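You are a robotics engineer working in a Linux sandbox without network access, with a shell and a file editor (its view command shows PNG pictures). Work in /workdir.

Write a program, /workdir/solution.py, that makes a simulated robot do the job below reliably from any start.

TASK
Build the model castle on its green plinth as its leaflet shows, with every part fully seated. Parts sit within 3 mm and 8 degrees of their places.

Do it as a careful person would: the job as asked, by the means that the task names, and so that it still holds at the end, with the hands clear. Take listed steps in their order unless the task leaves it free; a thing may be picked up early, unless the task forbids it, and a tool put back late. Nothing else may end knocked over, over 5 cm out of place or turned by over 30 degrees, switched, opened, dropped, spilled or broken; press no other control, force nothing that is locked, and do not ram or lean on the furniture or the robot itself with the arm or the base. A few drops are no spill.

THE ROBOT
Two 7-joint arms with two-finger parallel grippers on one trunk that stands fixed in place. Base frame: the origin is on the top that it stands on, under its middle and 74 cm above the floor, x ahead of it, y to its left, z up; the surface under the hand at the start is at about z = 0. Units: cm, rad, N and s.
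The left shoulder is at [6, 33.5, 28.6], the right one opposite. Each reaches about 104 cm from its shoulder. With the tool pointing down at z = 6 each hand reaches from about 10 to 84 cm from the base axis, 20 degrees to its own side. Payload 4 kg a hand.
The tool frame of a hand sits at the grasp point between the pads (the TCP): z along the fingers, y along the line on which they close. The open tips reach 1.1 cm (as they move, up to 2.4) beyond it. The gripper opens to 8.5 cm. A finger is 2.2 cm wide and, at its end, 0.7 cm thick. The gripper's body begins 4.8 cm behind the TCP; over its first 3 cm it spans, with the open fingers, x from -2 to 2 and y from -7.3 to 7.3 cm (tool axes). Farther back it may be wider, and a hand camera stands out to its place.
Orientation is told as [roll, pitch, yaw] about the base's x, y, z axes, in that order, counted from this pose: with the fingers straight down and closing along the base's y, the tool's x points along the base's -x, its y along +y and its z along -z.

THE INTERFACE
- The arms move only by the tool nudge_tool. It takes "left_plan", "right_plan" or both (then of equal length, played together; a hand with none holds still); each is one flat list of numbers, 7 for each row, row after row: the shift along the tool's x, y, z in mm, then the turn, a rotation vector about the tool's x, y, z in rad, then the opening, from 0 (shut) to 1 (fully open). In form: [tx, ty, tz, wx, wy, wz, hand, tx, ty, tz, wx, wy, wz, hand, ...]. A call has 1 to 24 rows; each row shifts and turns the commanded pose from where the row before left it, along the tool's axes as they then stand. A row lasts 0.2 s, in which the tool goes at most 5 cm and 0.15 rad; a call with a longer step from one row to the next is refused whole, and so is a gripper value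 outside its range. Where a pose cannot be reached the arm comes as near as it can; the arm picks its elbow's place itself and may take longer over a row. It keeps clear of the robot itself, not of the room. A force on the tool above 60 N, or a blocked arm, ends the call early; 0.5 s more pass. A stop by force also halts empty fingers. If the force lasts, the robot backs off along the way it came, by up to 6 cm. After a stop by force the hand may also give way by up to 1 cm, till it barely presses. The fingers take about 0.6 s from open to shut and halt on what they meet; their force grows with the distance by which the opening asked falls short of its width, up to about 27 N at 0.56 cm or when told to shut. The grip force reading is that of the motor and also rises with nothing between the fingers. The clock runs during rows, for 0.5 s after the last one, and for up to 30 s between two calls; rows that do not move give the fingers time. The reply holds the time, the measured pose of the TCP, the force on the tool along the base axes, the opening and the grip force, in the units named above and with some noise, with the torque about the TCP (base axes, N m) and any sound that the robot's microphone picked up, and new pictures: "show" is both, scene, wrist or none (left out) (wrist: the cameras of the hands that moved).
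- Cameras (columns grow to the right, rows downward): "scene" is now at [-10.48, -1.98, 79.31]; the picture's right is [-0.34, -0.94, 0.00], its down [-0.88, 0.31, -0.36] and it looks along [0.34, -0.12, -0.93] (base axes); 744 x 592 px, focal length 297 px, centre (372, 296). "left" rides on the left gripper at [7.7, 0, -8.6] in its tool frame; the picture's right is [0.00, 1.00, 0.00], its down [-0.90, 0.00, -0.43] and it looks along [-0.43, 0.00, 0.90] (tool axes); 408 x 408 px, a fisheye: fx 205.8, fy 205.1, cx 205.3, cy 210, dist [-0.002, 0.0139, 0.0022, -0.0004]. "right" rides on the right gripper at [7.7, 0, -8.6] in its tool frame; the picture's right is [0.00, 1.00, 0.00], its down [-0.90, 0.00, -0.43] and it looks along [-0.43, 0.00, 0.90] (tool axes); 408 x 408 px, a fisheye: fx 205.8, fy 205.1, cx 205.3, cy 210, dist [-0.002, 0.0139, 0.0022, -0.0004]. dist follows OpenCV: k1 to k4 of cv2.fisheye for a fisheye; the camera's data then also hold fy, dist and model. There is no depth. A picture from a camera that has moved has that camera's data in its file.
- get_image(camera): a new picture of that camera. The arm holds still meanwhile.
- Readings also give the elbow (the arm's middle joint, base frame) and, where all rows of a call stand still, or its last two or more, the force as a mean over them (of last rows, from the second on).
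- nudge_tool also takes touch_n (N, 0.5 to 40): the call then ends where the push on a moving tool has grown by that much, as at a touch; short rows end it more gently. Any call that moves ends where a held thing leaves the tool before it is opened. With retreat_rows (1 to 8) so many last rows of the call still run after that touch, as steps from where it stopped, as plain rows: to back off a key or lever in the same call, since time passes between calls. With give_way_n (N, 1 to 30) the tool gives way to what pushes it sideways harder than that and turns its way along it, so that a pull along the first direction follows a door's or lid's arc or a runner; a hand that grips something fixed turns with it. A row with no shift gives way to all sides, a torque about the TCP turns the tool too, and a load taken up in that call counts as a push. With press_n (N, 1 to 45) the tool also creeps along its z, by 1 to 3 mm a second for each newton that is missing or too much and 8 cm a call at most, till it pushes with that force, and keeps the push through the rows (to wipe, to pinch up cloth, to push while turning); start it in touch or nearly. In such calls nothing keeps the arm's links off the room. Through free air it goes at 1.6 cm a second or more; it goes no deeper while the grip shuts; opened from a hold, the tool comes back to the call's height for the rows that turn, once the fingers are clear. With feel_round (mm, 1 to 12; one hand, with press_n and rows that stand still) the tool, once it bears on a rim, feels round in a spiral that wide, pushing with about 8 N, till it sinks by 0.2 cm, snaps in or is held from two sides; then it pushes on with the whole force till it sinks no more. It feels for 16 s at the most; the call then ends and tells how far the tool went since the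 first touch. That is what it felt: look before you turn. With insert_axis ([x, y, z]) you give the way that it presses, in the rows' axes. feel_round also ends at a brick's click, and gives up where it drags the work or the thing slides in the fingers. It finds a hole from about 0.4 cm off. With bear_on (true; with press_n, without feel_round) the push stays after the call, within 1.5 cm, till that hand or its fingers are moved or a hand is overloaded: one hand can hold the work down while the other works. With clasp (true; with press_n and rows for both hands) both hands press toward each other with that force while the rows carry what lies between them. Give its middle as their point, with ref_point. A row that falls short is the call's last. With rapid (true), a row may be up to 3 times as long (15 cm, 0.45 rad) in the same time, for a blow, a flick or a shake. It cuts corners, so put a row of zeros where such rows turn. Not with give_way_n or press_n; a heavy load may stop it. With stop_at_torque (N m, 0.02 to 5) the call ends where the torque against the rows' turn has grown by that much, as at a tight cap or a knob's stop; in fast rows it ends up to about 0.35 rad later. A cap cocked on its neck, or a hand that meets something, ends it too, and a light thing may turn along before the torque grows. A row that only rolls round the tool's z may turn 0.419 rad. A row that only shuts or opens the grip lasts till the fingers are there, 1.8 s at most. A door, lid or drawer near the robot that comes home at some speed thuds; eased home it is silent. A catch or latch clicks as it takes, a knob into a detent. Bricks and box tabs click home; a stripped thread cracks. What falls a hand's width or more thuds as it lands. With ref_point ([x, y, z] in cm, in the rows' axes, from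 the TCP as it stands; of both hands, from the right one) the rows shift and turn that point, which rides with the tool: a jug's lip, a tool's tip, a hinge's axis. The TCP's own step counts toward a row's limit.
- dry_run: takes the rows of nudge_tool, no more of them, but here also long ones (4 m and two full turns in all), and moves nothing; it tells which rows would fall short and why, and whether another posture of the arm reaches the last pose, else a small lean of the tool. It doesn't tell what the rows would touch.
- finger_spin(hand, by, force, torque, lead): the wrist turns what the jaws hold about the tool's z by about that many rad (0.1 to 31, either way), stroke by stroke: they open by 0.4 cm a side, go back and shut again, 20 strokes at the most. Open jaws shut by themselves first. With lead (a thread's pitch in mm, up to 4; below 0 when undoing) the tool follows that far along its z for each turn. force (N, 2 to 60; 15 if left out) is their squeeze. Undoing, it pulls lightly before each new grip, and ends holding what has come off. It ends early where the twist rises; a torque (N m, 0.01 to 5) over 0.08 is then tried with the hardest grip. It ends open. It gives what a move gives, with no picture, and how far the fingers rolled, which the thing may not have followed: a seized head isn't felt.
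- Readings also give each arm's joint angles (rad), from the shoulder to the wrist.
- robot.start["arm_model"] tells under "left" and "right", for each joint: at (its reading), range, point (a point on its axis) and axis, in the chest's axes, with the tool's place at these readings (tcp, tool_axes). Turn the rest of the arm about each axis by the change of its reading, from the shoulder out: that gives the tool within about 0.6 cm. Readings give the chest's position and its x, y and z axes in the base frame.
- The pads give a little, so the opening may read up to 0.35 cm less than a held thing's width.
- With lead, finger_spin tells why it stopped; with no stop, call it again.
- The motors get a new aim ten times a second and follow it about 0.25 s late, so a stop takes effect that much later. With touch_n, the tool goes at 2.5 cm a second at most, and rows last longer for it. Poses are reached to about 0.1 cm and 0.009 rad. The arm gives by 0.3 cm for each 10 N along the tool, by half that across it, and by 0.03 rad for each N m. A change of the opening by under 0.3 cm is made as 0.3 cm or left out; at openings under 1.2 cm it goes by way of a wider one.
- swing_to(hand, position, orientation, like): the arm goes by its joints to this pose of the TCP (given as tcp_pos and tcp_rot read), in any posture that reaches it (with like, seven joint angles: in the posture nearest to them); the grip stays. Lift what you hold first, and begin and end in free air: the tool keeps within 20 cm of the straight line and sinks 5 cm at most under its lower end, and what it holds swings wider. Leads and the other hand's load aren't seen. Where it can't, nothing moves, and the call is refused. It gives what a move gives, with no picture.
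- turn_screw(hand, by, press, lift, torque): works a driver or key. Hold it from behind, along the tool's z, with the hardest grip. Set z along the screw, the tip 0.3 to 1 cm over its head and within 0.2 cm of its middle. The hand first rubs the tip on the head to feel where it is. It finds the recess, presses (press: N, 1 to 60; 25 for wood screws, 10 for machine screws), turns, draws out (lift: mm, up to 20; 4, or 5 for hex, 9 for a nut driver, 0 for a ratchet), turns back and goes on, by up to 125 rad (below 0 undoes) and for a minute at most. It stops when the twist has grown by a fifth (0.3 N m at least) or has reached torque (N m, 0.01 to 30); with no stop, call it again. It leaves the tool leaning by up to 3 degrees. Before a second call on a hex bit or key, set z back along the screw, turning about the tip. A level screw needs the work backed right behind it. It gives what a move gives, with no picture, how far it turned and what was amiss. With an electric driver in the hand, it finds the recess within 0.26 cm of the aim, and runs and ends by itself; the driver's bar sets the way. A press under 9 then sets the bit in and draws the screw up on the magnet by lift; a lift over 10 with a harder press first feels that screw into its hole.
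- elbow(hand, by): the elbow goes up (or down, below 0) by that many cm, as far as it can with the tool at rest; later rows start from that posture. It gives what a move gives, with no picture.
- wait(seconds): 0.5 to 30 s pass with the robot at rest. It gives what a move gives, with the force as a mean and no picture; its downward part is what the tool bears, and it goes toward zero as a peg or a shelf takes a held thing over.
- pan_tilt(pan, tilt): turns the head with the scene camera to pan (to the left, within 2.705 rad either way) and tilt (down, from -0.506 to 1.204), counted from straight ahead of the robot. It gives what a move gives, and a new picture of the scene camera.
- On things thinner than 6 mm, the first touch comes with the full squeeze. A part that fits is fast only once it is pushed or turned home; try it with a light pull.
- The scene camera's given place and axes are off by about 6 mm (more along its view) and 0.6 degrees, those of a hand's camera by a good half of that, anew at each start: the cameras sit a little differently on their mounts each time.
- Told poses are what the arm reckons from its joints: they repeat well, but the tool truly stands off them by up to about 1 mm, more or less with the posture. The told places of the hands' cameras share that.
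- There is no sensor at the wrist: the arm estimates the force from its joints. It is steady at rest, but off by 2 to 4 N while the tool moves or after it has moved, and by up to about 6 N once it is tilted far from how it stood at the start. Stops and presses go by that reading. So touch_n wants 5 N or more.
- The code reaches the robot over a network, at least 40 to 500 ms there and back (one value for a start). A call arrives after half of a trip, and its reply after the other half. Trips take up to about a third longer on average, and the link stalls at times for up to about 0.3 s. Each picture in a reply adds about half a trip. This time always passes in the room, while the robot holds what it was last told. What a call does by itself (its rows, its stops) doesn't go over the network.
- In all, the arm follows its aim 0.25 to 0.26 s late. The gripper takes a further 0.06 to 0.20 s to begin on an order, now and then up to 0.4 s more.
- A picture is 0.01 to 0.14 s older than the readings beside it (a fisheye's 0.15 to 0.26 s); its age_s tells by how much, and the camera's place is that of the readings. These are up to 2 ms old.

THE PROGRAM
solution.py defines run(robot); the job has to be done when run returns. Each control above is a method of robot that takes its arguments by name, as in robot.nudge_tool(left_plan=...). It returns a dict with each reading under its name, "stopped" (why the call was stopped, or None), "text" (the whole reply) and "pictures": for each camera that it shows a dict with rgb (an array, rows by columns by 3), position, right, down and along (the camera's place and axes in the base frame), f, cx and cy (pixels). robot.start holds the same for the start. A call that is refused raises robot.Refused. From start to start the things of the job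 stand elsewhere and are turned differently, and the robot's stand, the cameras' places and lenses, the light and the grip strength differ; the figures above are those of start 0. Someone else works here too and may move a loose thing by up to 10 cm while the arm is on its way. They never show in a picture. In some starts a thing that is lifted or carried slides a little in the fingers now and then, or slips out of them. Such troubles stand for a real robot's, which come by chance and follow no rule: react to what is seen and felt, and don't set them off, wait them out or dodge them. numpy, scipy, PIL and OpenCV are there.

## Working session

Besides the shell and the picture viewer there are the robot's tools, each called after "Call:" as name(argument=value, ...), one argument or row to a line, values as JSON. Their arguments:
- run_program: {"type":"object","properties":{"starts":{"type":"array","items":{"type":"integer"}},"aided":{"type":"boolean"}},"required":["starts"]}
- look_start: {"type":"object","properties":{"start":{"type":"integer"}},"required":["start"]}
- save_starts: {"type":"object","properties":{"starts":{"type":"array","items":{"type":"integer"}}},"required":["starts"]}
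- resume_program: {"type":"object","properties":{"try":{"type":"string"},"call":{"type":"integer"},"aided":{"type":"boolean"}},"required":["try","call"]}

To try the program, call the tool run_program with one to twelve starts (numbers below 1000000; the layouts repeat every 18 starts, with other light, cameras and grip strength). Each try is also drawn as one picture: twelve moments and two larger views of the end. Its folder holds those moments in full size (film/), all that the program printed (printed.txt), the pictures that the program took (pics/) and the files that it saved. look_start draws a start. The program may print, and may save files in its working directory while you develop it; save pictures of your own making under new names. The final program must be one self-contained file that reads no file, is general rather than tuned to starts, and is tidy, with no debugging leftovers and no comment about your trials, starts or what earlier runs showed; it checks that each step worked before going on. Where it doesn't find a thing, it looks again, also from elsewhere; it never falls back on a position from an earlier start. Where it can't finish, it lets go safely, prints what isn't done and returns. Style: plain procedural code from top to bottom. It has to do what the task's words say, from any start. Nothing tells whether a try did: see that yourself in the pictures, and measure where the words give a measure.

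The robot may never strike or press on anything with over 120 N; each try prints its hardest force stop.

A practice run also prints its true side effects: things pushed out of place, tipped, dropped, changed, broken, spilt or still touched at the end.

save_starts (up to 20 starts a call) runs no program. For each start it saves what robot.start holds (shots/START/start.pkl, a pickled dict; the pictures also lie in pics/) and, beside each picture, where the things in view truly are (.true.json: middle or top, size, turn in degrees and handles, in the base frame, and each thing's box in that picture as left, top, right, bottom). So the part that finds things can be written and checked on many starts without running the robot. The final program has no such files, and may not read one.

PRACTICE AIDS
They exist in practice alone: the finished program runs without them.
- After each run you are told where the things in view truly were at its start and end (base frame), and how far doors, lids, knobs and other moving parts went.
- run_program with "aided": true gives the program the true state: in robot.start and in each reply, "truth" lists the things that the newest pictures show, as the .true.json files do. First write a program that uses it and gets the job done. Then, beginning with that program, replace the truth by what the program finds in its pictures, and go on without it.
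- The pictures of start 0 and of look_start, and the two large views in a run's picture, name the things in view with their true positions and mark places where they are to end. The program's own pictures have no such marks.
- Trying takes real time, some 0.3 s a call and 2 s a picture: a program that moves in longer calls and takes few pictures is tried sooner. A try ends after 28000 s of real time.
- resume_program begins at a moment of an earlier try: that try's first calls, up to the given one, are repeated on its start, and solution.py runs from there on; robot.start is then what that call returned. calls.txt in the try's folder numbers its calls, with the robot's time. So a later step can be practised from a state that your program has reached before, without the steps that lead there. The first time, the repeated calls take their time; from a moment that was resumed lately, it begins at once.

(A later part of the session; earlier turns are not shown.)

```bash
cd /workdir && cat src/90_main.py src/50_looking.py && cat devrun.py && cat plantest.py && cat fake.py
```

```text
# ---------------------------------------------------------------- the job

def begin(robot):
    """Takes over the robot and what it tells of itself."""
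    S.robot, S.reading = robot, robot.start
    S.arm_model = {hand: {key: np.array(value) for key, value in robot.start["arm_model"][hand].items()}
                   for hand in HANDS}
    S.chest, S.robot_points = np.array(robot.start["chest position"]), robot_points()
    S.command = {hand: tool(hand) for hand in HANDS}
    S.camera_place = {hand: apply(inv(tool(hand)), robot.start["pictures"][hand]["position"]) for hand in HANDS}
    S.grip, S.held = dict.fromkeys(HANDS, 1.0), dict.fromkeys(HANDS)
    S.mount = {camera: np.eye(4) for camera in (*HANDS, "scene")}
    S.wood, S.parts, S.holders, S.built, S.dead_ends = {}, [], [], {}, []
    S.disturbed = False  # whether something has happened that may have upset the castle


def find_table():
    """Finds the plinth and the leaflet with the head's camera; tells whether it did."""
    for pans in ((0.3, -0.3), (0.0, 0.7, -0.7), (0.15, -0.15)):
        views = overview(pans)
        S.table = S.plinth = find_plinth(views)
        if S.plinth is not None:
            S.leaflet = find_leaflet(views)
            return True
        for hand in HANDS:
            play(hand, line(S.command[hand], shift(-4, SIDE[hand] * 4) @ S.command[hand]))
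    return False


def survey():
    """Calibrates the cameras on the plinth and gives views of the whole table."""
    close = []
    park_both()
    for hand in HANDS:
        park(OTHER[hand])
        close += view_plinth(hand)
    plinth = find_plinth(close) if close else None
    if plinth is None:
        raise Trouble("the hands' cameras did not see the plinth")
    views = view_table()
    park("left")
    views += overview((0.3, -0.3))
    S.plinth = plinth
    calibrate(close + views)
    S.table = S.plinth
    measure_wood(close + views)
    S.leaflet = find_leaflet(views)
    return close + views


def take_stock(views):
    """Finds all the parts of the kit."""
    S.parts = [Record(name=name, shape=SHAPES[name], pose=None, last_seen=None, searches=0, misses=0)
               for name, *_ in STEPS]
    S.holders = [Record(shape=HOLDERS[p.name], pose=None, part=p) for p in S.parts if p.name in HOLDERS]
    found = find_parts(Counter(p.name for p in S.parts), views, S.table[:2, 3] - (32, 56), (66, 112))
    adopt(S.parts, found, views)
    dbg('stock', [round(f.rating, 2) for f in found])


def fetch(step):
    """Takes up a part for a step; one that can't be gripped where it lies is drawn away from there."""
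    plans = [(p, plan_pick(p, step)) for p in loose_parts() if p.name == STEPS[step][0] and p.pose is not None]
    if not plans:
        raise Trouble(f"no {STEPS[step][0]} was found")
    part, pick = min(plans, key=lambda plan: plan[1].cost if plan[1] else np.inf)
    hand = pick.hand if pick else hand_near(centre(part))
    inspect(hand, part)
    if part.pose is None or to_look_for(step):
        return
    pick = plan_pick(part, step, hand)
    if pick is None or part.misses >= 2 and pick.margin < 0.2:
        return drag(part, step)
    dbg('pick', pick.hand, LAST[0], pick.width, pick.cost, pick.margin, slant(pick.pose), slant(part.pose @ pick.spin @ pick.pose))
    return take(part, pick)


def bring_on(hand, step):
    """Does the best thing that can be done with the part in a hand; one that keeps failing is gripped anew."""
    part = S.held[hand]
    regrip = part.failures >= (5 if part.name in HOLDERS else 2)
    for action, test in ways_on(part, step)[1]:
        how = None if action == "place" and regrip else test(hand, part.grip)
        if how is not None:
            dbg('action', action)
            if action == "place":
                return insert(hand, part, step, how)
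            return set_down(hand, part, how) if action == "set down" else hand_over(hand, part, *how)
    dbg('action', 'aside')
    return lay_aside(hand)


def steps_left():
    return [step for step in range(len(STEPS)) if step not in S.built]


def to_look_for(step):
    """A lost part that is worth a search now, or None; one that a step needs is worth more searches."""
    name = STEPS[step][0]
    needed = not any(p.name == name and p.pose is not None for p in loose_parts())
    lost = (p for p in loose_parts() if p.pose is None and p.searches < (5 if needed and p.name == name else 2))
    return next(lost, None)


def work_on(step):
    """Does the next thing that a step of the leaflet needs."""
    hand, lost = next((hand for hand in HANDS if S.held[hand]), None), to_look_for(step)
    if not S.parts:
        take_stock(survey())
    elif S.disturbed:
        check_castle(OTHER[hand or "left"], S.built)
    elif hand and S.held[hand].name != STEPS[step][0]:
        lay_aside(hand)
    elif hand:
        bring_on(hand, step)
    elif lost:
        find_lost(lost, step)
    else:
        fetch(step)
    if not steps_left():
        check_castle(hand, S.built)


def build():
    """Carries out the leaflet's steps in their order, trying again where something goes wrong."""
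    tries, told = Counter(), set()
    while steps_left() and tries[steps_left()[0]] < 30:
        step = steps_left()[0]
        if not tries[step]:
            dbg('STEP', step, STEPS[step][0])
            S.dead_ends = []
        tries[step] += 1
        try:
            work_on(step)
        except Trouble as trouble:
            if (step, str(trouble)) not in told:
                told.add((step, str(trouble)))
                print(f"{STEPS[step][0]}: {trouble}")
            with suppress(Trouble):
                recover()


def clear_away():
    """Puts down what a hand still holds and takes the hands away from the castle."""
    for hand in HANDS * 2:
        with suppress(Trouble):
            recover()
            if S.held[hand]:
                lay_aside(hand)
            park(hand)


def run(robot):
    """Finds the parts, builds the castle and tells what isn't done."""
    for shape in SHAPES.values():
        shape.templates, shape.grips = list(templates(shape)), grips(shape)
    begin(robot)
    if not find_table():
        print("Nothing is built: the plinth was not found.")
        return
    build()
    clear_away()
    left = [STEPS[step][0] for step in steps_left()]
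    print("Not done: " + ", ".join(left) if left else "The castle is built.")


# ---------------------------------------------------------------- looking

CLEAR_VIEW = 0.23  # from the tool's z to the middle of what a hand's camera sees beside the fingers
FIXED_BOXES = np.array([[(2, 10), (29, 37), (0, 33)], [(2, 10), (-37, -29), (0, 33)],
                        [(-12, 8.5), (-2.6, 2.6), (5, 10.5)], [(-4, 4), (-4, 4), (0, 5)]])


def arm_blockers(hand, own_camera):
    """An arm as boxes that block a camera's view."""
    boxes = hand_boxes(opening(hand))
    points = arm_pose(hand, joints_of(hand))[1]
    ends = [points[1], points[3], points[5], apply(tool(hand), [0, 0, -19])]
    links = [(np.array([[(-4.5, 4.5), (-4.5, 4.5), (-4, norm(b - a) + 4)]]), shift(*a) @ turn(*swing(UP, unit(b - a))))
             for a, b in zip(ends, ends[1:])]
    return [(boxes[:9], tool(hand)), links[0]] if own_camera else [(boxes, tool(hand)), *links]


def photograph(camera):
    """A new view, which knows what of the robot stood in its way."""
    view = make_view(S.robot.get_image(camera=camera)["pictures"][camera], camera)
    view.blockers = [(FIXED_BOXES, np.eye(4))] + [b for hand in HANDS for b in arm_blockers(hand, hand == camera)]
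    return view


def overview(pans):
    """Views of the head camera."""
    views = []
    for pan in pans:
        order("pan_tilt", pan=pan, tilt=1.2)
        views.append(photograph("scene"))
    return views


def look_from(hand, eye, target, rolls=np.arange(12) * np.pi / 6):
    """Takes a hand's camera to eye, turned to target; gives its view, or None if it can't get there."""
    raise_elbow(hand)
    aim = turn(*swing(-UP, unit(target - eye)))
    goals = [aim @ pointing_down((0, 0, 0), roll) @ turn(y=CLEAR_VIEW) for roll in rolls]
    goals = [shift(*eye - apply(goal, S.camera_place[hand])) @ goal for goal in goals]
    points, boxes = obstacles(hand), hand_boxes(opening(hand))
    tree = cKDTree(points)
    for goal in sorted(goals, key=lambda goal: norm(rotvec(inv(S.command[hand]) @ goal))):
        if min(box_gap(boxes, goal, points), ground_gap(boxes, goal)) > 2.9 and reach(hand, goal, tree):
            start, path = S.command[hand], find_route(hand, goal)
            if path and play(hand, path):
                view = photograph(hand)
                view.way_back = [start, *path][-2::-1]
                return view
    return None


def find_plinth(views):
    """The plinth's rough pose: where its outline best fits the green in the views; None if nowhere."""
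    spots = np.stack(np.meshgrid(np.arange(0, 70, 0.4), np.arange(-55, 55, 0.4), PLINTH_TOP, indexing="ij"), -1)
    flat = spots.reshape(-1, 3)
    seen = np.array([unblocked(view, flat) for view in views])
    green = np.array([tints(colours_at(view, flat))[:, 1] > 0.25 for view in views])
    votes = (((green - 0.5) * seen).sum(0) / (seen.sum(0) + 0.1)).reshape(spots.shape[:2])
    around = np.stack(np.meshgrid(*[np.arange(-42, 43) * 0.4] * 2, 0, indexing="ij"), -1)[:, :, 0]
    best = Record(score=0.3, pose=None)
    for yaw in np.arange(-0.6, 0.61, 0.03) - np.pi / 2:
        beyond = (abs(apply(turn(z=-yaw), around)[..., :2]) - PLINTH.bounds[:2, 1]).max(-1)
        pattern = np.where(beyond < 0, 1.0, np.where(beyond < 2, -1.0, 0.0))
        scores = cv2.filter2D(votes, -1, pattern).ravel() * 2 / abs(pattern).sum()
        if scores.max() > best.score:
            best = Record(score=scores.max(), pose=shift(*flat[scores.argmax()]) @ turn(z=yaw))
    return best.pose


def find_leaflet(views):
    """The leaflet's pose; it leans on its stand somewhere behind the board."""
    spread, from_head = (2, 2, 0.003, 0.0003, 0.0003, 0.05), [view for view in views if view.camera == "scene"]
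    leaning = S.plinth @ shift(z=LEAFLET_FOOT - PLINTH_TOP) @ turn(x=-LEAFLET_LEAN)
    starts = [shift(*S.plinth[:3, :2] @ (u, v)) @ leaning for u in np.arange(-9, 10, 3) for v in (20, 23, 26)]
    rough = best_supported(LEAFLET, starts, from_head, spread, (10, 10, 6, 4)).pose
    starts = [shift(x) @ rough for x in (-1.5, -0.7, 0, 0.7)]
    return best_supported(LEAFLET, starts, views, spread, (8, 5, 4, 3, 2)).pose


def on_table(u, v, z):
    """A point given to the right of the table's middle, behind it and over it."""
    return apply(S.table, (u, v, z - PLINTH_TOP))


def view_plinth(hand):
    """Views of the plinth from three sides."""
    views = [look_from(hand, on_table(7 * np.sin(roll), -6 * np.cos(roll), 23), S.plinth[:3, 3], (roll,))
             for roll in SIDE[hand] * np.array([0.3, 1.7, 3.1])]
    return [view for view in views if view]


def view_table(offset=0.0, height=26.0):
    """Views from a grid over the table, each from the hand that can get there."""
    across, back = np.arange(-49, 50, 14) + offset, np.arange(-24, 25, 12) + offset / 2
    spots = [on_table(u, v, 0) for k, u in enumerate(across) for v in back[::1 if k % 2 else -1]]
    views = []
    for hand, reach_over, slant in (("left", 0, 0), ("right", 30, 0), ("right", 0, 1), ("left", 30, 0), ("left", 0, 1)):
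        park(OTHER[hand])
        for spot in [p for p in spots if SIDE[hand] * p[1] > -reach_over]:
            away = spot - (6, SIDE[hand] * 33, 0)
            if slant and norm(away) > 25:
                continue
            eye = spot + UP * height + slant * 14 * unit(away + (8, 0, 0))
            view = look_from(hand, eye, spot)
            if view:
                views.append(view)
                spots = [p for p in spots if p is not spot]
    return views
"""dev harness: from devrun import run"""
import sys,os,time,pickle,traceback; sys.path.insert(0,'/workdir')
os.environ.setdefault('OMP_NUM_THREADS','1'); os.environ.setdefault('OPENBLAS_NUM_THREADS','1')
import build as _build, dev
import numpy as np
OPT=dict(cached=True,steps=None,overlay=True)
_f=None; _t0=time.time(); _n=[0]
def _fmt(a):
    if isinstance(a,(float,np.floating)): return '%.2f'%a
    if isinstance(a,np.ndarray) and a.ndim==1: return '['+' '.join(('%.2f' if abs(a).max()>0.06 else '%.3f')%x for x in a)+']'
    if isinstance(a,(list,tuple)): return '('+' '.join(_fmt(x) for x in a)+')'
    return str(a)
LAST=[None]
def dbg(*a,show=None,quiet=False):
    global _f
    if quiet: LAST[0]=a[1]; return
    if _f is None: _f=open('dbg.txt','w')
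    tag=''
    if show is not None and OPT['overlay']:
        os.makedirs('ov',exist_ok=True); _n[0]+=1; v,things=show; tag=' <ov%d>'%_n[0]
        pickle.dump(({k:x for k,x in vars(v).items() if k!='smooth'},[(next((n for n,q in SHAPES.items() if q is sh),'plinth'),p) for sh,p in things],dict(S.mount),S.plinth,dict(S.wood),
            [(p.name,p.pose) for p in S.parts],S.robot.truth,{h:(tool(h),opening(h)) for h in HANDS}),open('ov/%d.pkl'%_n[0],'wb'))
    _f.write('%4d %4.0f | '%(S.robot.n,time.time()-_t0)+' '.join(_fmt(x) for x in a)[:400]+tag+'\n'); _f.flush()
_build.load(globals())
exec(open('/workdir/devinit.py').read())
def wrap(a,p=2*np.pi): return (a+p/2)%p-p/2
def truth_of(part,pose):
    c=apply(pose,part.shape.middle)
    T=[t for t in S.robot.truth if TRUE.get(t['name'])==part.name]
    return min(T,key=lambda t:norm(t['centre']-c)) if T else None
def truth_error(part,pose=None,step=None):
    pose=seat_of(step) if step is not None else part.pose if pose is None else pose
    t=truth_of(part,pose)
    if t is None: return 'T?'
    e=apply(pose,part.shape.middle)-t['centre']
    yaw=np.degrees(np.arctan2(pose[1,0],pose[0,0])); tilt=np.degrees(np.arccos(np.clip(pose[2,2],-1,1)))
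    return 'T%s yaw%+.0f tilt %.0f/%s'%('['+' '.join('%.2f'%x for x in e)+']',wrap(yaw-t['yaw'],360/min(part.shape.turns,4)) if part.shape.turns<5 else 0,tilt,t['tilt'])
_real_run,_survey,_find_parts=run,survey,find_parts
def _load(s):
    V,st=pickle.load(open('/workdir/cache/survey%d.pkl'%(s%18),'rb'))
    for k in ('plinth','mount','wood','leaflet'): setattr(S,k,st[k])
    for v in V: v.smooth=cv2.GaussianBlur(np.float32(v.rgb),(0,0),.6)
    S.table=S.plinth; S.leaflet=find_leaflet(V)
    return V
def survey():
    s=START
    if OPT['cached'] and 36<=s<54 and os.path.exists('/workdir/cache/survey%d.pkl'%(s%18)):
        V=_load(s); park('left'); park('right'); return V
    V=_survey()
    if 36<=s<54:
        W=[Record(**{k:x for k,x in vars(v).items() if k!='smooth'}) for v in V]
        pickle.dump((W,{k:getattr(S,k) for k in ('plinth','mount','wood','leaflet')}),open('/workdir/cache/survey%d.pkl'%(s%18),'wb'))
    return V
def run(robot):
    global START
    START=int(os.getcwd().split('start')[-1])
    try: _real_run(dev.Log(robot))
    except Exception:
        dbg('CRASH',traceback.format_exc()[-380:]); print(traceback.format_exc()[-250:]); dump_state('crash.pkl')
    print('built',len(S.built),'calls',S.robot.n,'real',round(time.time()-_t0))
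def dump_state(name):
    def strip(p): return {k:x for k,x in vars(p).items() if k not in('shape','views')}
    idx=lambda q: next((i for i,p in enumerate(S.parts) if p is q),None)
    st={k:x for k,x in vars(S).items() if k not in('robot','parts','holders','held','built','reading')}
    pickle.dump((st,{k:x for k,x in S.reading.items() if k!='pictures'},[strip(p) for p in S.parts],[(next(n for n,q in HOLDERS.items() if q is h.shape),h.pose) for h in S.holders],
        {h:idx(p) for h,p in S.held.items()},{k:idx(p) for k,p in S.built.items()}),open(name,'wb'))
def load_state(name):
    st,S.reading,parts,holders,held,built=pickle.load(open(name,'rb')); vars(S).update(st)
    S.parts=[Record(**{'misses':0,'by_its_edge':False,**p},shape=SHAPES[p['name']],views=[]) for p in parts]; S.holders=[Record(shape=HOLDERS[n],pose=p) for n,p in holders]
    S.held={h:None if i is None else S.parts[i] for h,i in held.items()}; S.built={k:S.parts[i] for k,i in built.items()}
def _trouble_init(self,*a):
    Exception.__init__(self,*a)
    if isinstance(getattr(S,'robot',None),dev.Log): dbg('TROUBLE',*a); TROUBLES.append(a[0]); dump_state('state%d.pkl'%S.robot.n)
Trouble.__init__=_trouble_init
def prepare():
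    c='/workdir/cache/grips.pkl'; import hashlib,inspect as I
    key=hashlib.md5((open('/workdir/src/10_shapes.py').read()+open('/workdir/src/60_planning.py').read().split('def symmetries')[0]+open('/workdir/src/40_arm.py').read().split('def tip_reach')[1].split('def box_points')[0]).encode()).hexdigest()
    try: k,G=pickle.load(open(c,'rb')); assert k==key
    except Exception:
        G={n:_grips(sh) for n,sh in SHAPES.items()}; pickle.dump((key,G),open(c+str(os.getpid()),'wb')); os.replace(c+str(os.getpid()),c)
    for n,sh in SHAPES.items(): sh.grips=G[n]
_grips=grips
def grips(shape):
    if not hasattr(shape,'grips'): prepare()
    return shape.grips
# ---- scenarios (scen.json): a subset of steps, then trials with an injected slide or drop
import json
PEND=[None]
_build_all,_steps_left,_close_on,_travel=build,steps_left,close_on,travel
SUBSET=[None]
def steps_left(): return [s for s in _steps_left() if SUBSET[0] is None or s in SUBSET[0]]
def close_on(hand,part,grip,to_ground=False):
    t=PEND[0]
    if not(t and 'slide' in t and STEPS[t['step']][0]==part.name): return _close_on(hand,part,grip,to_ground)
    PEND[0]=None; x,z,a=t['slide']; sl=shift(x=x,z=z)@turn(y=a)
    _close_on(hand,part,Record(**{**vars(grip),'pose':grip.pose@inv(sl)}))
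    part.in_hand=part.as_taken=inv(sl)@part.as_taken; part.grip=grip; dbg('INJECT slide',x,z,a)
def travel(hand,goal,then=(),margin=1.5):
    t=PEND[0]; part=S.held[hand]
    if not(t and 'drop' in t and part and STEPS[t['step']][0]==part.name): return _travel(hand,goal,then,margin)
    PEND[0]=None
    if 'via' in t: _travel(hand,shift(*on_table(*t['via'],0)[:2]-S.command[hand][:2,3],max(0,goal[2,3]-S.command[hand][2,3]))@S.command[hand])
    path=find_route(hand,goal,then,margin,tidy=False); k=max(1,int(len(path)*t['drop']))
    if k>1: play(hand,path[:k-1])
    dbg('INJECT drop',tool(hand)[:3,3]-S.plinth[:3,3])
    w=opening(hand); S.held[hand]=None; play(hand,path[k-1:k+1],w+.6); S.held[hand]=part
    set_fingers(hand,0); order('wait',seconds=1)
FORCE=[0]; _take=take
def take(part,pick):
    if FORCE[0] and (PEND[0] is None or 'drop' not in PEND[0]):
        FORCE[0]-=1; dbg('INJECT drag',truth_of(part,part.pose)['centre']); return drag(part,steps_left()[0])
    return _take(part,pick)
def verdict(step):
    if step not in S.built: return 'NOT BUILT'
    S.robot.get_image(camera='scene'); return truth_error(S.built[step],None,step)
def build():
    sc=json.load(open('/workdir/scen.json')).get(str(START)) if os.path.exists('/workdir/scen.json') else None
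    if not sc: return _build_all()
    bad=set(); global work_on
    def limited(step,real=work_on):
        if len(TROUBLES)>=4 and len(set(TROUBLES[-4:]))==1: raise GiveUp
        real(step)
    work_on=limited
    for t in sc['trials']:
        if STEPS[t['step']][1] in bad: bad.add(t['step']); continue
        if t['step'] in S.built: unbuild(t['step'])
        SUBSET[0]=[s for s in sc['steps'] if s<=t['step'] and s not in bad]; n=S.robot.n; PEND[0]=t; FORCE[0]=t.get('drag',0); TROUBLES.clear()
        try: _build_all()
        except GiveUp: pass
        dbg('TRIAL',t,S.robot.n-n,verdict(t['step']))
        if t['step'] not in S.built:
            bad.add(t['step']); clear_away()
class GiveUp(Exception): pass
TROUBLES=[]
_check_castle=check_castle
def check_castle(hand,steps):
    if SUBSET[0] is not None and sys._getframe(1).f_code.co_name=='work_on' and SUBSET[0][-1]!=14 and not S.disturbed: return
    _check_castle(hand,steps)
from devrun import *
import devrun as D
exec(open('fake.py').read().replace('globals().update','D.__dict__.update'))
D.dbg=lambda *a,**k:LAST.__setitem__(0,a[1]) if k.get('quiet') else None
prepare()
def setup(s):
    R=FakeRobot(s); D.dev_start(R,s)
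    if os.path.exists('cache/found%d.pkl'%s) and os.path.exists('cache/survey%d.pkl'%s):
        D._load(s); S.parts=[Record(name=n,shape=SHAPES[n],pose=p) for n,p in pickle.load(open('cache/found%d.pkl'%s,'rb'))]
    S.holders=[Record(shape=HOLDERS[p.name],pose=None,part=p) for p in S.parts if p.name in HOLDERS]
    for p in S.parts:
        q=settled(p.shape,p.pose)
        if distance(p.shape,q,p.pose)<.4: p.pose=q
        note_holder(p)
if __name__=='__main__':
  for s in map(int,sys.argv[1:]):
    setup(s); out=[]
    for step,(name,*_) in enumerate(STEPS):
        part=[p for p in loose_parts() if p.name==name][0]; t=time.time()
        P=plan_pick(part,step); t=time.time()-t
        if P: P.action=LAST[0]
        if P is None: out.append('%s NONE %.0fs'%(name,t))
        elif P.action!='place' or t>4 or P.cost>.85: out.append('%s %s %s w%.1f sl%.1f/%.1f c%.1f m%.2f %.0fs'%(name,P.hand[0],P.action,P.width,slant(part.pose@P.spin@P.pose),slant(P.pose),P.cost,P.margin,t))
        part.pose=seat_of(step); S.built[step]=part
    print(s,'; '.join(out),flush=True)
"""Kinematic stand-in for the robot (development only); exec() after build.load."""
from tr import start as _start
class FakeRobot:
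    class Refused(Exception): pass
    def __init__(s,n):
        s.start=_start(n); s.r={k:v for k,v in s.start.items() if k!='pictures'}; s.calls=0; s.rows=0
        s.q={h:np.array(s.start[h+'_joint angles']) for h in HANDS}; s.cmd={}
        for h in HANDS:
            p=shift(*s.r[h+'_tcp_pos']); p[:3,:3]=Rotation.from_euler('xyz',s.r[h+'_tcp_rot']).as_matrix(); s.cmd[h]=p@turn(y=np.pi)
    def nudge_tool(s,**kw):
        s.calls+=1; s.r=dict(s.r); s.r['stopped']=None; s.r['text']=''
        for h in HANDS:
            if h+'_plan' not in kw: continue
            R=np.array(kw[h+'_plan']).reshape(-1,7); assert len(R)<=24; s.rows+=len(R)
            for r in R:
                assert norm(r[:3])<=50 and norm(r[3:6])<=.15,r
                g=s.cmd[h]@shift(*r[:3]/10)@turn(*r[3:6]); globals().update(JOINT_MARGIN=0); P=follow(h,s.q[h],[g]); globals().update(JOINT_MARGIN=.08)
                if P is None: s.r['text']='out of reach'; break
                s.cmd[h]=g; s.q[h]=P[0].joints
            s.r[h+'_tcp_pos']=s.cmd[h][:3,3].copy(); s.r[h+'_tcp_rot']=Rotation.from_matrix((s.cmd[h]@turn(y=-np.pi))[:3,:3]).as_euler('xyz')
            s.r[h+'_joint angles']=s.q[h]; s.r[h+'_grip_width']=R[-1,6]*8.5
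        return s.r
    def swing_to(s,hand,position,orientation,like):
        h=hand; s.swings=getattr(s,'swings',0)+1; s.calls+=1; s.r=dict(s.r)
        s.q[h]=np.array(like); s.cmd[h]=arm_pose(h,s.q[h])[0]; s.r[h+'_tcp_pos']=np.array(position); s.r[h+'_tcp_rot']=orientation; s.r[h+'_joint angles']=s.q[h]; return s.r
    def elbow(s,hand,by):
        h=hand; s.elbows=getattr(s,'elbows',0)+1; q=s.q[h]; Z=[]
        for _ in range(100):
            pose,points,axes=arm_pose(h,q); n=np.linalg.svd(np.vstack([np.cross(axes,pose[:3,3]-points).T,axes.T]))[2][-1]
            q=max((q+.03*k*n for k in (1,-1)),key=lambda q:arm_pose(h,q)[1][3,2]); Z.append((q,arm_pose(h,q)[1][3,2]))
        q=next(q for q,z in Z if z>Z[-1][1]-.5); P=follow(h,q,[s.cmd[h]])
        if P: s.q[h]=P[0].joints; s.r=dict(s.r); s.r[h+'_joint angles']=s.q[h]
        return s.r
    def get_image(s,camera): return {}
    def pan_tilt(s,**k): return s.r
```

```bash
cd /workdir && cat src/70_handling.py
```

```text
# ---------------------------------------------------------------- keeping track of the parts

def loose_parts():
    return [p for p in S.parts if not any(p is q for q in (*S.built.values(), *S.held.values()))]


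def holder_of(part):
    return next((hand for hand in HANDS if S.held[hand] is part), None)


def lose(part, where):
    part.pose, part.last_seen, part.views, part.searches = None, where, [], 0
    S.disturbed = True


def note_holder(part):
    """Where a part that can't stand alone is seen standing beside the plinth, there is its holder."""
    for holder in S.holders:
        if holder.part is part and abs(part.pose[2, 2]) > 0.9 and ground(centre(part)) < PLINTH_TOP:
            foot = apply(part.pose, UP * part.shape.middle[2]) * (1, 1, 0)
            holder.pose = shift(*foot + UP * ground(foot)) @ turn(z=np.arctan2(part.pose[1, 0], part.pose[0, 0]))


def things_near(point, without):
    """The shapes and poses of what may hide something at a point."""
    return [(p.shape, p.pose) for p in S.parts + S.holders
            if p is not without and p.pose is not None and norm(centre(p) - point) < 14]


def views_round(hand, point, count=3, turn_by=0.0, out=11.0, height=23.0):
    """Close views of a point from several sides."""
    park(OTHER[hand])
    views, toward = [], np.arctan2(*(tool(hand)[:2, 3] - point[:2])[::-1]) + turn_by
    for k in range(count):
        for aside, far, up in ((0, out, 0), (0.6, out, 0), (-0.6, out, 0), (0, 4, 2), (0, out, 7)):
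            angle = toward + 2 * np.pi * k / count + aside
            eye = np.r_[point[:2] + far * np.array([np.cos(angle), np.sin(angle)]), height + up]
            view = look_from(hand, eye, point)
            if view:
                views.append(view)
                break
    return views


def recheck(views, point):
    """Fits the loose parts round a point anew; one that the views don't confirm counts as lost."""
    for part in loose_parts():
        if part.pose is not None and norm(centre(part) - point) < 15:
            seen, others = nearest_views(views, centre(part), 7), things_near(centre(part), part)
            if len(seen) >= 2:
                again = Record(**vars(part))
                best_fit(again, [part.pose], seen, others)
                rate(again, seen, others)
                dbg('recheck', part.name, part.rating, again.rating, again.support, centre(again) - centre(part), truth_error(part))
                if again.rating < 0.72 * min(part.rating, 0.7):
                    lose(part, centre(part))
                elif norm(centre(again) - centre(part)) > 0.3:
                    part.pose, part.views = again.pose, []


def least_rating(part):
    """How well a part has to fit the views; one that has long been looked for gets the benefit of the doubt."""
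    return FAIR_RATING if part.searches < 4 else LEAST_RATING


def adopt(lost, found, views):
    """Gives lost parts the poses of those that were found; a doubtful find only tells where to look."""
    for find in sorted(found, key=lambda find: -find.rating):
        part = next(p for p in lost if p.pose is None and p.name == find.name)
        if find.rating > least_rating(part):
            part.pose, part.rating, part.support = find.pose, find.rating, find.support
            part.views = nearest_views(views, centre(part), 4)
            note_holder(part)
        elif part.last_seen is None:
            part.last_seen = centre(find)


def on_seat(part, step, views):
    """What the views show of a part on or about the seat of a step."""
    seat = seat_of(step)
    find, others = Record(name=part.name, shape=part.shape), things_near(seat[:3, 3], part)
    fit = fit_about(part.shape, seat, views, others)
    find.pose, find.support = fit.pose, fit.support
    rate(find, views, others)
    return find


def hand_near(point):
    return HANDS[int(point[1] < 0)]


def look_closer(find, views, known):
    """The best fit of a doubtful find in close views, which are added to the others."""
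    spot = centre(find) * (1, 1, 0)
    close = views_round(hand_near(spot), spot, 4)
    if len(close) < 4:
        close += views_round(OTHER[hand_near(spot)], spot, 4, 0.8)
    close, views[:] = close + nearest_views(views, spot, 3), views + close
    better = find_parts({find.name: 1}, close, spot[:2] - 12, (24, 24), known)
    if close and not any(other.rating > GOOD_RATING for other in better):
        find = better[0] if better else examine(find, close)
        better = [tumble(find, nearest_views(close, centre(find), 5), things_near(spot, None))]
    dbg('closer', find.name, find.rating, spot, [(f.rating, centre(f), truth_error(f)) for f in better])
    return better


def find_lost(part, step):
    """Looks for a part whose place is unknown: where it was last seen, then all over the table."""
    part.searches += 1
    if part.searches <= 2 and part.last_seen is not None:
        spot = part.last_seen * (1, 1, 0)
        hand = hand_near(spot) if part.searches == 1 else OTHER[hand_near(spot)]
        views = views_round(hand, spot, 5, part.searches, height=26)
        recheck(views, spot)
        corner, size = spot[:2] - 20, (40, 40)
    else:
        views = view_table(offset=(-3, 7)[part.searches % 2])
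        corner, size = S.table[:2, 3] - TABLE_SIZE[::-1] / 2, TABLE_SIZE[::-1]
    lost, known = [p for p in loose_parts() if p.pose is None], [p for p in S.parts if p.pose is not None]
    found = find_parts(Counter(p.name for p in lost), views, corner, size, known) if views else []
    if part.name == STEPS[step][0] and not any(find.name == part.name and find.rating > GOOD_RATING for find in found):
        seated = on_seat(part, step, views)
        dbg('on seat', seated.rating, seated.support)
        if seated.rating > max([0.5] + [find.rating for find in found if find.name == part.name]):
            found = [seated] + [find for find in found if find.name != part.name]
    for find in [find for find in found if find.rating < FAIR_RATING + 0.05]:
        found = [other for other in found if other is not find]
        found += look_closer(find, views, known + found)
    dbg('search', part.searches, [(f.name, f.rating, centre(f), truth_error(f)) for f in found])
    adopt(lost, found, views)


def inspect(hand, part):
    """Looks closely at a part and at what stands round it."""
    middle = centre(part)
    views = views_round(hand, middle)
    recheck(views, middle)
    if part.pose is not None:
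        part.views = views + part.views[:4]
        polish(part, part.views, things_near(middle, part))
        at_rest = settled(part.shape, part.pose)
        if distance(part.shape, part.pose, at_rest) < (0.4 if -0.35 < hovering(part.shape, part.pose) < 0 else 0.25):
            part.pose = at_rest
        note_holder(part)
        dbg('inspected', part.name, len(views), part.rating, part.support, centre(part) - middle, truth_error(part))
        if part.rating < least_rating(part) - 0.02:
            lose(part, middle)


# ---------------------------------------------------------------- taking and leaving

# How a part may have slid between the pads: along the tool's x and z, and turned about its y.
SMALL_SLIDES = [(0, 0, 0), (0.5, 0, 0), (-0.5, 0, 0), (0, 0.5, 0), (0, 1.0, 0), (0, -0.4, 0),
                (0, 0, 0.17), (0, 0, -0.17)]
LONG_SLIDES = list(product([0], np.arange(0, 3.1, 0.6), (0, 0.2, -0.2)))
LOOSE_HOLD = (0.3, 0.04, 0.3, 0.006, 0.1, 0.008), (6, 5, 4, 3, 2, 2)


def fit_hold(hand, views, start, slides, spread, reaches):
    """Fits a held part, which the pads leave free to slide and to turn about their axis, from poses near start."""
    part, at = S.held[hand], tool(hand)
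    others = things_near(centre(part), part)
    fits = [fit_pose(part.shape, at @ shift(x=x, z=z) @ turn(y=angle) @ inv(at) @ start, views, spread, reaches, others,
                     axes=at[:3, :3]) for x, z, angle in slides]
    return max(fits, key=lambda fit: merit(part.shape, fit, views, others))


def by_pole(hand, view, *ranges):
    """A held flag's pose: where a view best shows its red pole and the pole's end.

    The ranges tell how far it may have moved along the tool's x, y and z, and turned about its y.
    """
    at, red = tool(hand), redness(view.smooth)
    moves = np.array(list(product(*ranges)))
    poses = np.tile(np.eye(4), (len(moves), 1, 1))
    poses[:, :3, :3], poses[:, :3, 3] = Rotation.from_rotvec(moves[:, 3:] * (0, 1, 0)).as_matrix(), moves[:, :3]
    poses = at @ poses @ S.held[hand].as_taken
    tips, axes = poses[:, :3, 3], poses[:, :3, 2]
    across = np.cross(axes, unit(tips - camera_pose(view)[:3, 3]))
    sine = norm(across)[:, None]
    pole, end = tips + axes * np.arange(0.2, 3, 0.3)[:, None, None], tips - axes * 0.14 * np.sqrt(sine ** -2 - 1)
    middle, left, right = (sample(red, project(view, pole + unit(across) * aside)).sum(0) for aside in (0, 0.4, -0.4))
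    within, beyond = (sample(red, project(view, end + axes / sine * along)) for along in (0.2, -0.2))
    return poses[np.argmax(((2 * middle - left - right) / 8 + within - beyond) / (1 + moves[:, 0] ** 2))]


def refine_hold(hand, view):
    """Corrects a held part's place by the hand's own view, which tells little about depth and tilt.

    Tells whether the part looks as if it had slid.
    """
    part, at = S.held[hand], tool(hand)
    part.pose = at @ part.as_taken
    if part.name == "flag":
        part.pose = by_pole(hand, view, np.arange(-0.8, 0.81, 0.02), np.arange(-0.14, 0.15, 0.02), [0], [0])
        part.in_hand = inv(at) @ part.pose
        dbg('hold flag', part.in_hand[:3, 3] - part.as_taken[:3, 3], truth_error(part), show=(view, [(part.shape, part.pose)]))
        return True
    near = fit_hold(hand, [view], part.pose, [(0, 0, 0)], (0.1, 0.04, 0.015, 0.004, 0.015, 0.005), (4, 3, 2, 2))
    free = fit_hold(hand, [view], part.pose, SMALL_SLIDES + LONG_SLIDES[9::3], *LOOSE_HOLD)
    pixels = [project(view, apply(fit.pose, part.shape.skin)) for fit in (near, free)]
    apart = np.median(norm(pixels[1] - pixels[0]))
    dbg('hold', part.name, near.support, free.support, apart, (inv(at) @ near.pose)[:3, 3] - part.as_taken[:3, 3], truth_error(part, near.pose), show=(view, [(part.shape, near.pose), (part.shape, free.pose)]))
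    part.pose, part.in_hand = near.pose, inv(at) @ near.pose
    return apart > 2 and free.support > 1.25 * near.support


def agreement(part, pose, views):
    """How well the views confirm a part's pose, each with the small error that its camera may have."""
    others = things_near(centre(part), part)
    fits = [fit_pose(part.shape, pose, [view], [0.1] * 3 + [0.006] * 3, (4, 3, 2), others) for view in views]
    return np.mean([fit.support for fit in fits])


def measure_hold(hand, views):
    """Finds a held part by views from both hands; tells how far it has slid."""
    part, at = S.held[hand], tool(hand)
    part.pose = at @ part.as_taken
    if part.name == "flag" and abs(part.pose[:3, 2] @ at[:3, 2]) > 0.6 and part.pose[2, 2] > 0.9:
        pose = by_pole(hand, views[-1], np.arange(-1, 1.01, 0.05), [0], np.arange(-0.6, 2.8, 0.08),
                       np.arange(-0.3, 0.31, 0.02))
        sure = True
    else:
        pose = part.pose
        for slides in (SMALL_SLIDES + LONG_SLIDES[3:], SMALL_SLIDES, SMALL_SLIDES):
            pose = fit_hold(hand, views, pose, slides, *LOOSE_HOLD).pose
        sure = agreement(part, pose, views) > max(1.1 * agreement(part, part.pose, views), 0.3)
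    slid = distance(part.shape, pose, part.pose)
    dbg('measured', slid, agreement(part, pose, views), agreement(part, part.pose, views), truth_error(part), truth_error(part, pose), show=(views[-1], [(part.shape, part.pose), (part.shape, pose)]))
    doubtful = 0.58 if part.name in HOLDERS else 0.45  # thin parts are measured less well
    slid *= sure and slid > (0.2 if part.failures else doubtful)
    if slid:
        dbg('SLID', slid)
        part.pose, part.as_taken = pose, inv(at) @ pose
        part.grip = Record(pose=inv(part.as_taken), width=opening(hand))
    part.in_hand = part.as_taken
    return slid


def side_view(hand):
    """A view of a held part from the other hand, as nearly along the line between the pads as can be; or None."""
    at, target = tool(hand), centre(S.held[hand])
    toward = unit((6, -SIDE[hand] * 33, target[2]) - target)
    ways = [unit(np.array([np.cos(a), np.sin(a), rise])) for a in np.arange(16) * np.pi / 8 for rise in (0.45, 0.8)]
    for way in sorted(ways, key=lambda way: -abs(way @ at[:3, 1]) - 0.3 * way @ toward):
        sight = np.linspace(target + 3 * way, target + 20 * way, 18)
        if abs(way @ at[:3, 1]) > 0.45 and box_gap(hand_boxes(opening(hand))[8:], at, sight) > 1:
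            view = look_from(OTHER[hand], sight[-1], target)
            if view:
                return view
    return None


def feel_toward(hand, goal, step=0.2):
    """Moves slowly till the tool meets something; tells how far it stayed short of the goal."""
    play(hand, line(S.command[hand], goal, step=step), touch_n=6)
    return norm(tool(hand)[:3, 3] - goal[:3, 3])


def close_on(hand, part, grip, to_ground=False):
    """Goes from the stand-off to a grip on a part, or on till the tips all but touch the ground, and grips."""
    start, goal = S.command[hand], part.pose @ grip.pose
    move(hand, goal @ shift(z=-STAND_OFF * 0.8))
    short = feel_toward(hand, goal, step=0.45)
    if short < 0.35:
        if to_ground:
            feel_toward(hand, goal @ shift(z=0.6), step=0.1)
            dbg('ground', (inv(goal) @ tool(hand))[:3, 3], S.reading[hand + '_force'], bool(S.reading['stopped']))
            move(hand, S.command[hand] @ shift(z=tip_reach(opening(hand)) - tip_reach(grip.width) - 0.04))
        set_fingers(hand, 0)
    dbg('closed', short, bool(S.reading['stopped']), opening(hand), grip.width, S.reading[hand + '_force'])
    if short >= 0.35 or abs(opening(hand) - grip.width + 0.05) > min(0.4, grip.width * 0.3):
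        set_fingers(hand, max(grip.width + LET_GO, opening(hand) + 0.4))
        move(hand, start, step=1.5)
        raise Trouble(f"the {hand} hand did not get hold of the {part.name}")
    off = inv(tool(hand)) @ goal
    part.in_hand = part.as_taken = shift(x=off[0, 3], z=off[2, 3]) @ turn(y=rotvec(off)[1]) @ inv(grip.pose)
    S.held[hand], part.grip, part.views, part.failures, part.by_its_edge = part, grip, [], 0, to_ground


def take(part, pick):
    """Picks a part up."""
    part.pose = part.pose @ pick.spin
    hand, goal = pick.hand, part.pose @ pick.pose
    park(OTHER[hand])
    set_fingers(hand, pick.width + pick.play)
    travel(hand, goal @ shift(z=-STAND_OFF), [goal, shift(z=STAND_OFF) @ goal], margin=min(pick.margin, 1.0))
    view, others = photograph(hand), things_near(centre(part), part)
    now = fit_pose(part.shape, part.pose, [view], (0.15, 0.15, 0.01, 0.005, 0.005, 0.03), (6, 4, 3, 2), others)
    colour = max(0.3 * coloured(part.shape, now.pose, [view], others), 0.5 * now.support)  # colours fail in deep shade
    dbg('before grip', now.support, colour, apply(now.pose, part.shape.middle) - centre(part), truth_error(part, now.pose), show=(view, [(part.shape, now.pose)]))
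    if now.support + colour < 0.75 * min(part.rating, 0.7) or distance(part.shape, now.pose, part.pose) > 0.5:
        part.views = []
        S.dead_ends.append((hand, goal @ shift(z=-STAND_OFF)))
        raise Trouble(f"the {part.name} is not where it was seen")
    part.pose = by_pennant(part, now.pose, [view]) if now.pose[2, 2] > 0.9 else now.pose
    try:
        close_on(hand, part, pick, to_ground=pick.depth < 0.6 and ground_gap(hand_boxes(pick.width), goal) < 0.35)
    except Trouble:
        part.misses += 1
        lose(part, centre(part))
        S.dead_ends.append((hand, goal @ shift(z=-STAND_OFF)))
        raise
    move(hand, shift(z=STAND_OFF) @ S.command[hand], step=1.0)


def let_go(hand, wider):
    """Opens the fingers and draws them back."""
    set_fingers(hand, opening(hand) + wider)
    S.held[hand] = None
    move(hand, S.command[hand] @ shift(z=-STAND_OFF), step=1.5)


def carry_over(hand, part, pose, height):
    """Brings a held part to some height over a pose."""
    park(OTHER[hand])
    goal = pose @ inv(part.in_hand)
    travel(hand, shift(z=height) @ goal, [goal, goal @ shift(z=-STAND_OFF)], margin=1.0)


def set_down(hand, part, pose):
    """Sets a held part on the table."""
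    carry_over(hand, part, pose, STAND_OFF)
    feel_toward(hand, shift(z=-0.6) @ pose @ inv(part.in_hand), step=0.3)
    part.pose = settled(part.shape, tool(hand) @ part.in_hand)
    let_go(hand, PLAY)


def lay_aside(hand):
    """Puts a held part down on a free spot just as it hangs, with the tool pointing down."""
    part = S.held[hand]
    for pose in free_spots(part, turn(y=np.pi) @ part.in_hand):
        at = pose @ inv(part.in_hand)
        at = shift(z=max(0.3 - ground_gap(hand_boxes(opening(hand)), at), 0)) @ at
        if find_route(hand, shift(z=STAND_OFF) @ at, [at], margin=1.0, tidy=False):
            return set_down(hand, part, at @ part.in_hand)
    go_home(hand)
    raise Trouble(f"there is no room for the {part.name}")


def hand_over(giver, part, grip, pose):
    """Passes a held part to the other hand."""
    taker = OTHER[giver]
    park(taker)
    goal = pose @ inv(part.in_hand)
    travel(giver, goal, [goal @ shift(z=-STAND_OFF)])
    part.pose = tool(giver) @ part.in_hand
    goal = part.pose @ grip.pose
    set_fingers(taker, grip.width + PLAY)
    travel(taker, goal @ shift(z=-STAND_OFF), [goal], margin=0.4)
    views = [photograph(giver), photograph(taker)]
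    measure_hold(giver, views)
    part.pose = fit_pose(part.shape, part.pose, views, (0.15, 0.15, 0.15, 0.02, 0.02, 0.02), (4, 3, 2)).pose
    dbg('offered', truth_error(part), show=(views[1], [(part.shape, part.pose)]))
    close_on(taker, part, grip)
    let_go(giver, LET_GO)
    park(giver)


def drag(part, step):
    """Draws a part that can't be gripped to more open ground, with the shut finger tips pressed on it."""
    plan, part.misses = plan_drag(part, step), 0
    if plan is None:
        S.dead_ends = []
        if part.rating < GOOD_RATING:
            lose(part, None)
        raise Trouble(f"the {part.name} can't be reached")
    hand, pose, way = plan
    dbg('DRAG', hand, pose[:3, 3], slant(pose), way)
    park(OTHER[hand])
    set_fingers(hand, 0)
    travel(hand, pose @ shift(z=-STAND_OFF), [pose, *line(pose, shift(*way) @ pose)], margin=0.3)
    S.dead_ends.append((hand, pose @ shift(z=-STAND_OFF)))
    lose(part, centre(part) + way / 2)
    if feel_toward(hand, pose @ shift(z=0.7), step=0.3) < 1.5:
        at = S.command[hand]
        play(hand, line(at, shift(*way) @ at, least=20), press_n=7, insert_axis=(-at[2, :3]).tolist())
        dbg('dragged', tool(hand)[:3, 3] - at[:3, 3], S.reading[hand + '_force'], S.reading['stopped'])
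    move(hand, S.command[hand] @ shift(z=-STAND_OFF), step=1.5)


def recover():
    """After a mishap: backs the hands away from whatever they are near."""
    S.command = {hand: tool(hand) for hand in HANDS}
    for hand in sorted(HANDS, key=lambda hand: S.held[hand] is not None):
        at = tool(hand)
        if box_gap(hand_boxes(opening(hand)), at, obstacles(hand)) < 2.5 or at[2, 3] < 14:
            back = shift(z=STAND_OFF) @ at if S.held[hand] else at @ shift(z=-STAND_OFF)
            if feel_toward(hand, back, step=0.5) > 3:  # a push that eases is felt as a touch, too
                feel_toward(hand, back, step=0.5)


# ---------------------------------------------------------------- seating a part

SEATED = 0.14  # how far over its seat a part may seem to be when it is down
DROPS_IN = {"portcullis": 2.0, "flag": 0.6}  # heights from which deep seats take their parts for sure
FIRST_SEARCH = (0, 0, 0.12, -0.12)  # along the tool's x, where the pads leave a part free
WIDER_SEARCH = (0, 0.09, -0.09, 0.18, -0.18, 0.27, -0.27, 0.36, -0.36)


def fit_plinth(views):
    return fit_pose(PLINTH, S.plinth, views, (0.2, 0.2, 0.015, 0.0005, 0.0005, 0.006), (6, 4, 3, 2),
                    things_near(S.plinth[:3, 3], None))


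def sight_plinth(views):
    """Fits the plinth anew, and tells whether it stands as it did. The board is loose; all on it goes with it."""
    fit = fit_plinth(views)
    rough = find_plinth(views) if fit.support < 0.36 and views else None
    if rough is not None:
        wide = fit_pose(PLINTH, rough, views, (1, 1, 0.015, 0.0005, 0.0005, 0.05), (12, 9, 6, 4, 3, 2))
        fit = wide if wide.support > 1.2 * fit.support else fit
    drift, pushed = fit.pose @ inv(S.plinth), distance(PLINTH, fit.pose, S.plinth) > 0.7
    dbg('plinth', fit.support, fit.pose[:3, 3] - S.plinth[:3, 3], 1000 * rotvec(drift)[2], 'PUSHED' * bool(pushed))
    if fit.support > 0.25:
        on_board = [p for p in loose_parts() + S.holders if pushed and p.pose is not None and ground(centre(p)) > 0]
        for thing in [*S.built.values(), *on_board]:
            thing.pose, thing.views = drift @ thing.pose, []
        S.plinth = fit.pose
    return fit.support > 0.25 and not pushed


def measure_from_aside(hand, view):
    """How far a part held over the plinth has slid; it is turned to the other hand's camera if need be."""
    part, hover = S.held[hand], S.command[hand]
    second, turn_back = side_view(hand), []
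    for yaw in (1.5, -1.5):
        path = not second and not turn_back and find_route(hand, turned(shift(z=2) @ hover, yaw * UP))
        if path and play(hand, path):
            part.pose, turn_back = tool(hand) @ part.in_hand, [hover, *path][-2::-1]
            view, second = photograph(hand), side_view(hand)
    slid = 0.0
    if second:
        second.told = S.plinth @ inv(fit_plinth([second]).pose) @ second.told
        play(OTHER[hand], second.way_back)
        slid = measure_hold(hand, [view, second])
    play(hand, turn_back)
    dbg('aside', bool(second), len(turn_back))
    return slid


def sight_seat(hand, step, from_aside=False):
    """Finds the held part and its seat in one view, so that the camera's errors are the same for both.

    Where the part may have slid, the other hand takes a second view.
    """
    view, below, part = photograph(hand), STEPS[step][1], S.held[hand]
    in_question = refine_hold(hand, view)
    if not sight_plinth([view]):
        S.disturbed = True
        raise Trouble("the plinth is not where it was seen")
    if below is not None:
        base = S.built[below]
        fit = fit_pose(base.shape, base.pose, [view], (0.05, 0.05, 0.015, 0.002, 0.002, 0.004), (3, 2, 2),
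                       things_near(centre(base), base), prior=seat_of(below))
        dbg('base', fit.support, apply(fit.pose, base.shape.middle) - apply(seat_of(below), base.shape.middle))
        base.pose = fit.pose
    if from_aside and (in_question or part.failures or part.name in HOLDERS):
        slid = measure_from_aside(hand, view)
        part.failures += 2 * (slid > 0.8)
        if slid > 0.5:
            raise Trouble(f"the {part.name} has slid in the {hand} hand")


def feel_in(hand, part, step, spin):
    """Feels for the seat with a held part that hangs over it; tells at what height it is in, or None."""
    _, below, _, depth = STEPS[step]

    def aim(height, aside=(0, 0)):
        return shift(*tool(hand)[:2, :2] @ aside, height) @ seat_of(step) @ spin @ inv(part.in_hand)

    def press(**options):
        play(hand, [S.command[hand]] * 3, press_n=12, insert_axis=(-tool(hand)[2, :3]).tolist(), **options)

    def over_seat():
        return apply(inv(seat_of(step)), (tool(hand) @ part.in_hand)[:3, 3])[2]

    move(hand, aim(over_seat()))
    if feel_toward(hand, aim(depth + 0.7), step=0.5) > 0.4:
        return None
    for attempt, along in enumerate(WIDER_SEARCH if part.failures else FIRST_SEARCH):
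        aside = along, 0.05 * np.sin(2.4 * (attempt + part.failures)) * bool(along)
        sight_seat(hand, step)
        move(hand, aim(over_seat() - 0.35, aside))
        feel_toward(hand, aim(-0.3, aside), step=0.15)
        dbg('touch', attempt, apply(inv(seat_of(step)), (tool(hand) @ part.in_hand)[:3, 3]), S.reading[hand + '_force'], bool(S.reading['stopped']), truth_error(part, None, step))
        if over_seat() > depth + 0.35:
            return None
        if over_seat() > SEATED:
            press()
            dbg('pressed', over_seat(), S.reading[hand + '_force'], truth_error(part, None, step))
        if over_seat() > depth - 0.15 and below is None and part.failures and attempt % 3 == 2:
            press(feel_round=2)
            dbg('felt', over_seat(), bool(S.reading['stopped']), truth_error(part, None, step))
        height = over_seat()
        if height < DROPS_IN.get(part.name, min(0.43 * depth, 0.4)):
            return height
        if height > depth - 0.15:  # it stands on the rim, which tells how far it sticks out of the fingers
            part.in_hand = part.as_taken = inv(tool(hand)) @ shift(z=depth - height) @ tool(hand) @ part.as_taken
        move(hand, shift(z=depth + 0.7 - over_seat()) @ S.command[hand], step=0.5)
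    return None


def insert(hand, part, step, spin):
    """Lowers a held part into its seat, aiming by the hand's camera and by touch."""
    skyline = max([PLINTH_TOP + 1] + [apply(p.pose, p.shape.skin)[:, 2].max() for p in S.built.values()])
    carry_over(hand, part, seat_of(step) @ spin, skyline + SAG + 1.5 - seat_of(step)[2, 3])
    hover = S.command[hand][2, 3]
    sight_seat(hand, step, from_aside=True)
    height = feel_in(hand, part, step, spin)
    if height is None:
        part.failures += 1
        S.disturbed |= part.failures == 2
        move(hand, shift(z=hover - S.command[hand][2, 3]) @ S.command[hand], step=1.0)
        raise Trouble(f"the {part.name} does not go in")
    part.pose, S.built[step] = seat_of(step), part
    let_go(hand, LET_GO)
    view = photograph(hand)
    if part.name == "flag":
        check_pennant(step, view)
    if height > SEATED or astray(step, [view]) is not None:
        check_castle(hand, [step])


def fit_about(shape, seat, views, others):
    """The best fit of a part that may have come to rest over its seat, beside it or askew."""
    leans = np.vstack([np.eye(3), -np.eye(3)]) * 0.12
    starts = [seat, shift(z=0.6) @ seat] + [seat @ shift(z=0.3) @ turn(*lean) for lean in leans]
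    spread = (0.08, 0.08, 0.3, 0.05, 0.05, 0.05)
    if len(views) > 2:
        spread = (0.3, 0.3, 0.3, 0.1, 0.1, 0.1)
        starts += [seat @ shift(*aside, 0.5) for aside in ((0.8, 0), (-0.8, 0), (0, 0.8), (0, -0.8))]
    return best_supported(shape, starts, views, spread, (5, 4, 3, 2), others)


def astray(step, views):
    """Where the views show the part of a step if that is not its seat; else None."""
    part, seat = S.built[step], seat_of(step)
    others = things_near(centre(part), part)
    seated = fit_pose(part.shape, seat, views, (0.05, 0.05, 0.02, 0.004, 0.004, 0.01), (3, 2, 2), others)
    free = fit_about(part.shape, seat, views, others)
    at_middle, anywhere, least = (0.42, 0.58, 0.27) if len(views) > 2 else (0.28, 0.52, 0.2)
    off = norm(apply(free.pose, part.shape.middle) - apply(seat, part.shape.middle))
    cocked = np.ptp(apply(free.pose, part.shape.skin[part.shape.skin[:, 2] < 0.1])[:, 2]) > 0.33
    moved = cocked or off > at_middle or distance(part.shape, free.pose, seat) > anywhere
    pennant = by_pennant(part, free.pose, views)
    twist = abs(rotvec(inv(seat) @ pennant)[2]) if part.shape.turns == 1 else 0
    dbg('seat', step, len(views), seated.support, free.support, off, distance(part.shape, free.pose, seat), coloured(part.shape, seat, views, others), twist, truth_error(part, None, step), show=(views[0], [(part.shape, seated.pose), (part.shape, free.pose)]))
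    if seated.support < least or twist > 0.16 or moved and free.support > 1.1 * seated.support:
        return pennant
    return None


def unbuild(step):
    """Counts the part of a step, and all that rests on it, as loose again."""
    part = S.built.pop(step)
    part.views = []
    for later in list(S.built):
        if later in S.built and STEPS[later][1] == step:
            unbuild(later)


def check_pennant(step, view):
    """A flag may roll as the pads shut on it; the view from right over it shows best where it points."""
    part, seat = S.built[step], seat_of(step)
    pose = by_pennant(part, fit_about(part.shape, seat, [view], things_near(centre(part), part)).pose, [view])
    dbg('pennant', np.degrees(rotvec(inv(seat) @ pose)[2]), truth_error(part, None, step))
    if abs(rotvec(inv(seat) @ pose)[2]) > 0.08:
        part.pose = pose
        unbuild(step)
        raise Trouble("the pennant points askew")


def check_castle(hand, steps):
    """Looks at the castle from all round; parts that are not in their seats count as loose again.

    A part that bears another is partly hidden, and is in its seat if that one is.
    """
    views = views_round(hand, S.plinth[:3, 3] + 3 * UP, 4, out=14, height=27)
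    if len(views) < 3:
        views += views_round(OTHER[hand], S.plinth[:3, 3] + 3 * UP, 4, out=14, height=27)
    sight_plinth(views)
    S.disturbed = False
    for step in sorted(steps, reverse=True):
        hidden = any(later > step and STEPS[later][1] in (step, STEPS[step][1] or -1) for later in S.built)
        pose = None if hidden or step not in S.built else astray(step, views)
        if pose is not None:
            dbg('UNSEATED', step)
            print(f"the {STEPS[step][0]} is not in its seat")
            S.built[step].pose = pose
            unbuild(step)
```

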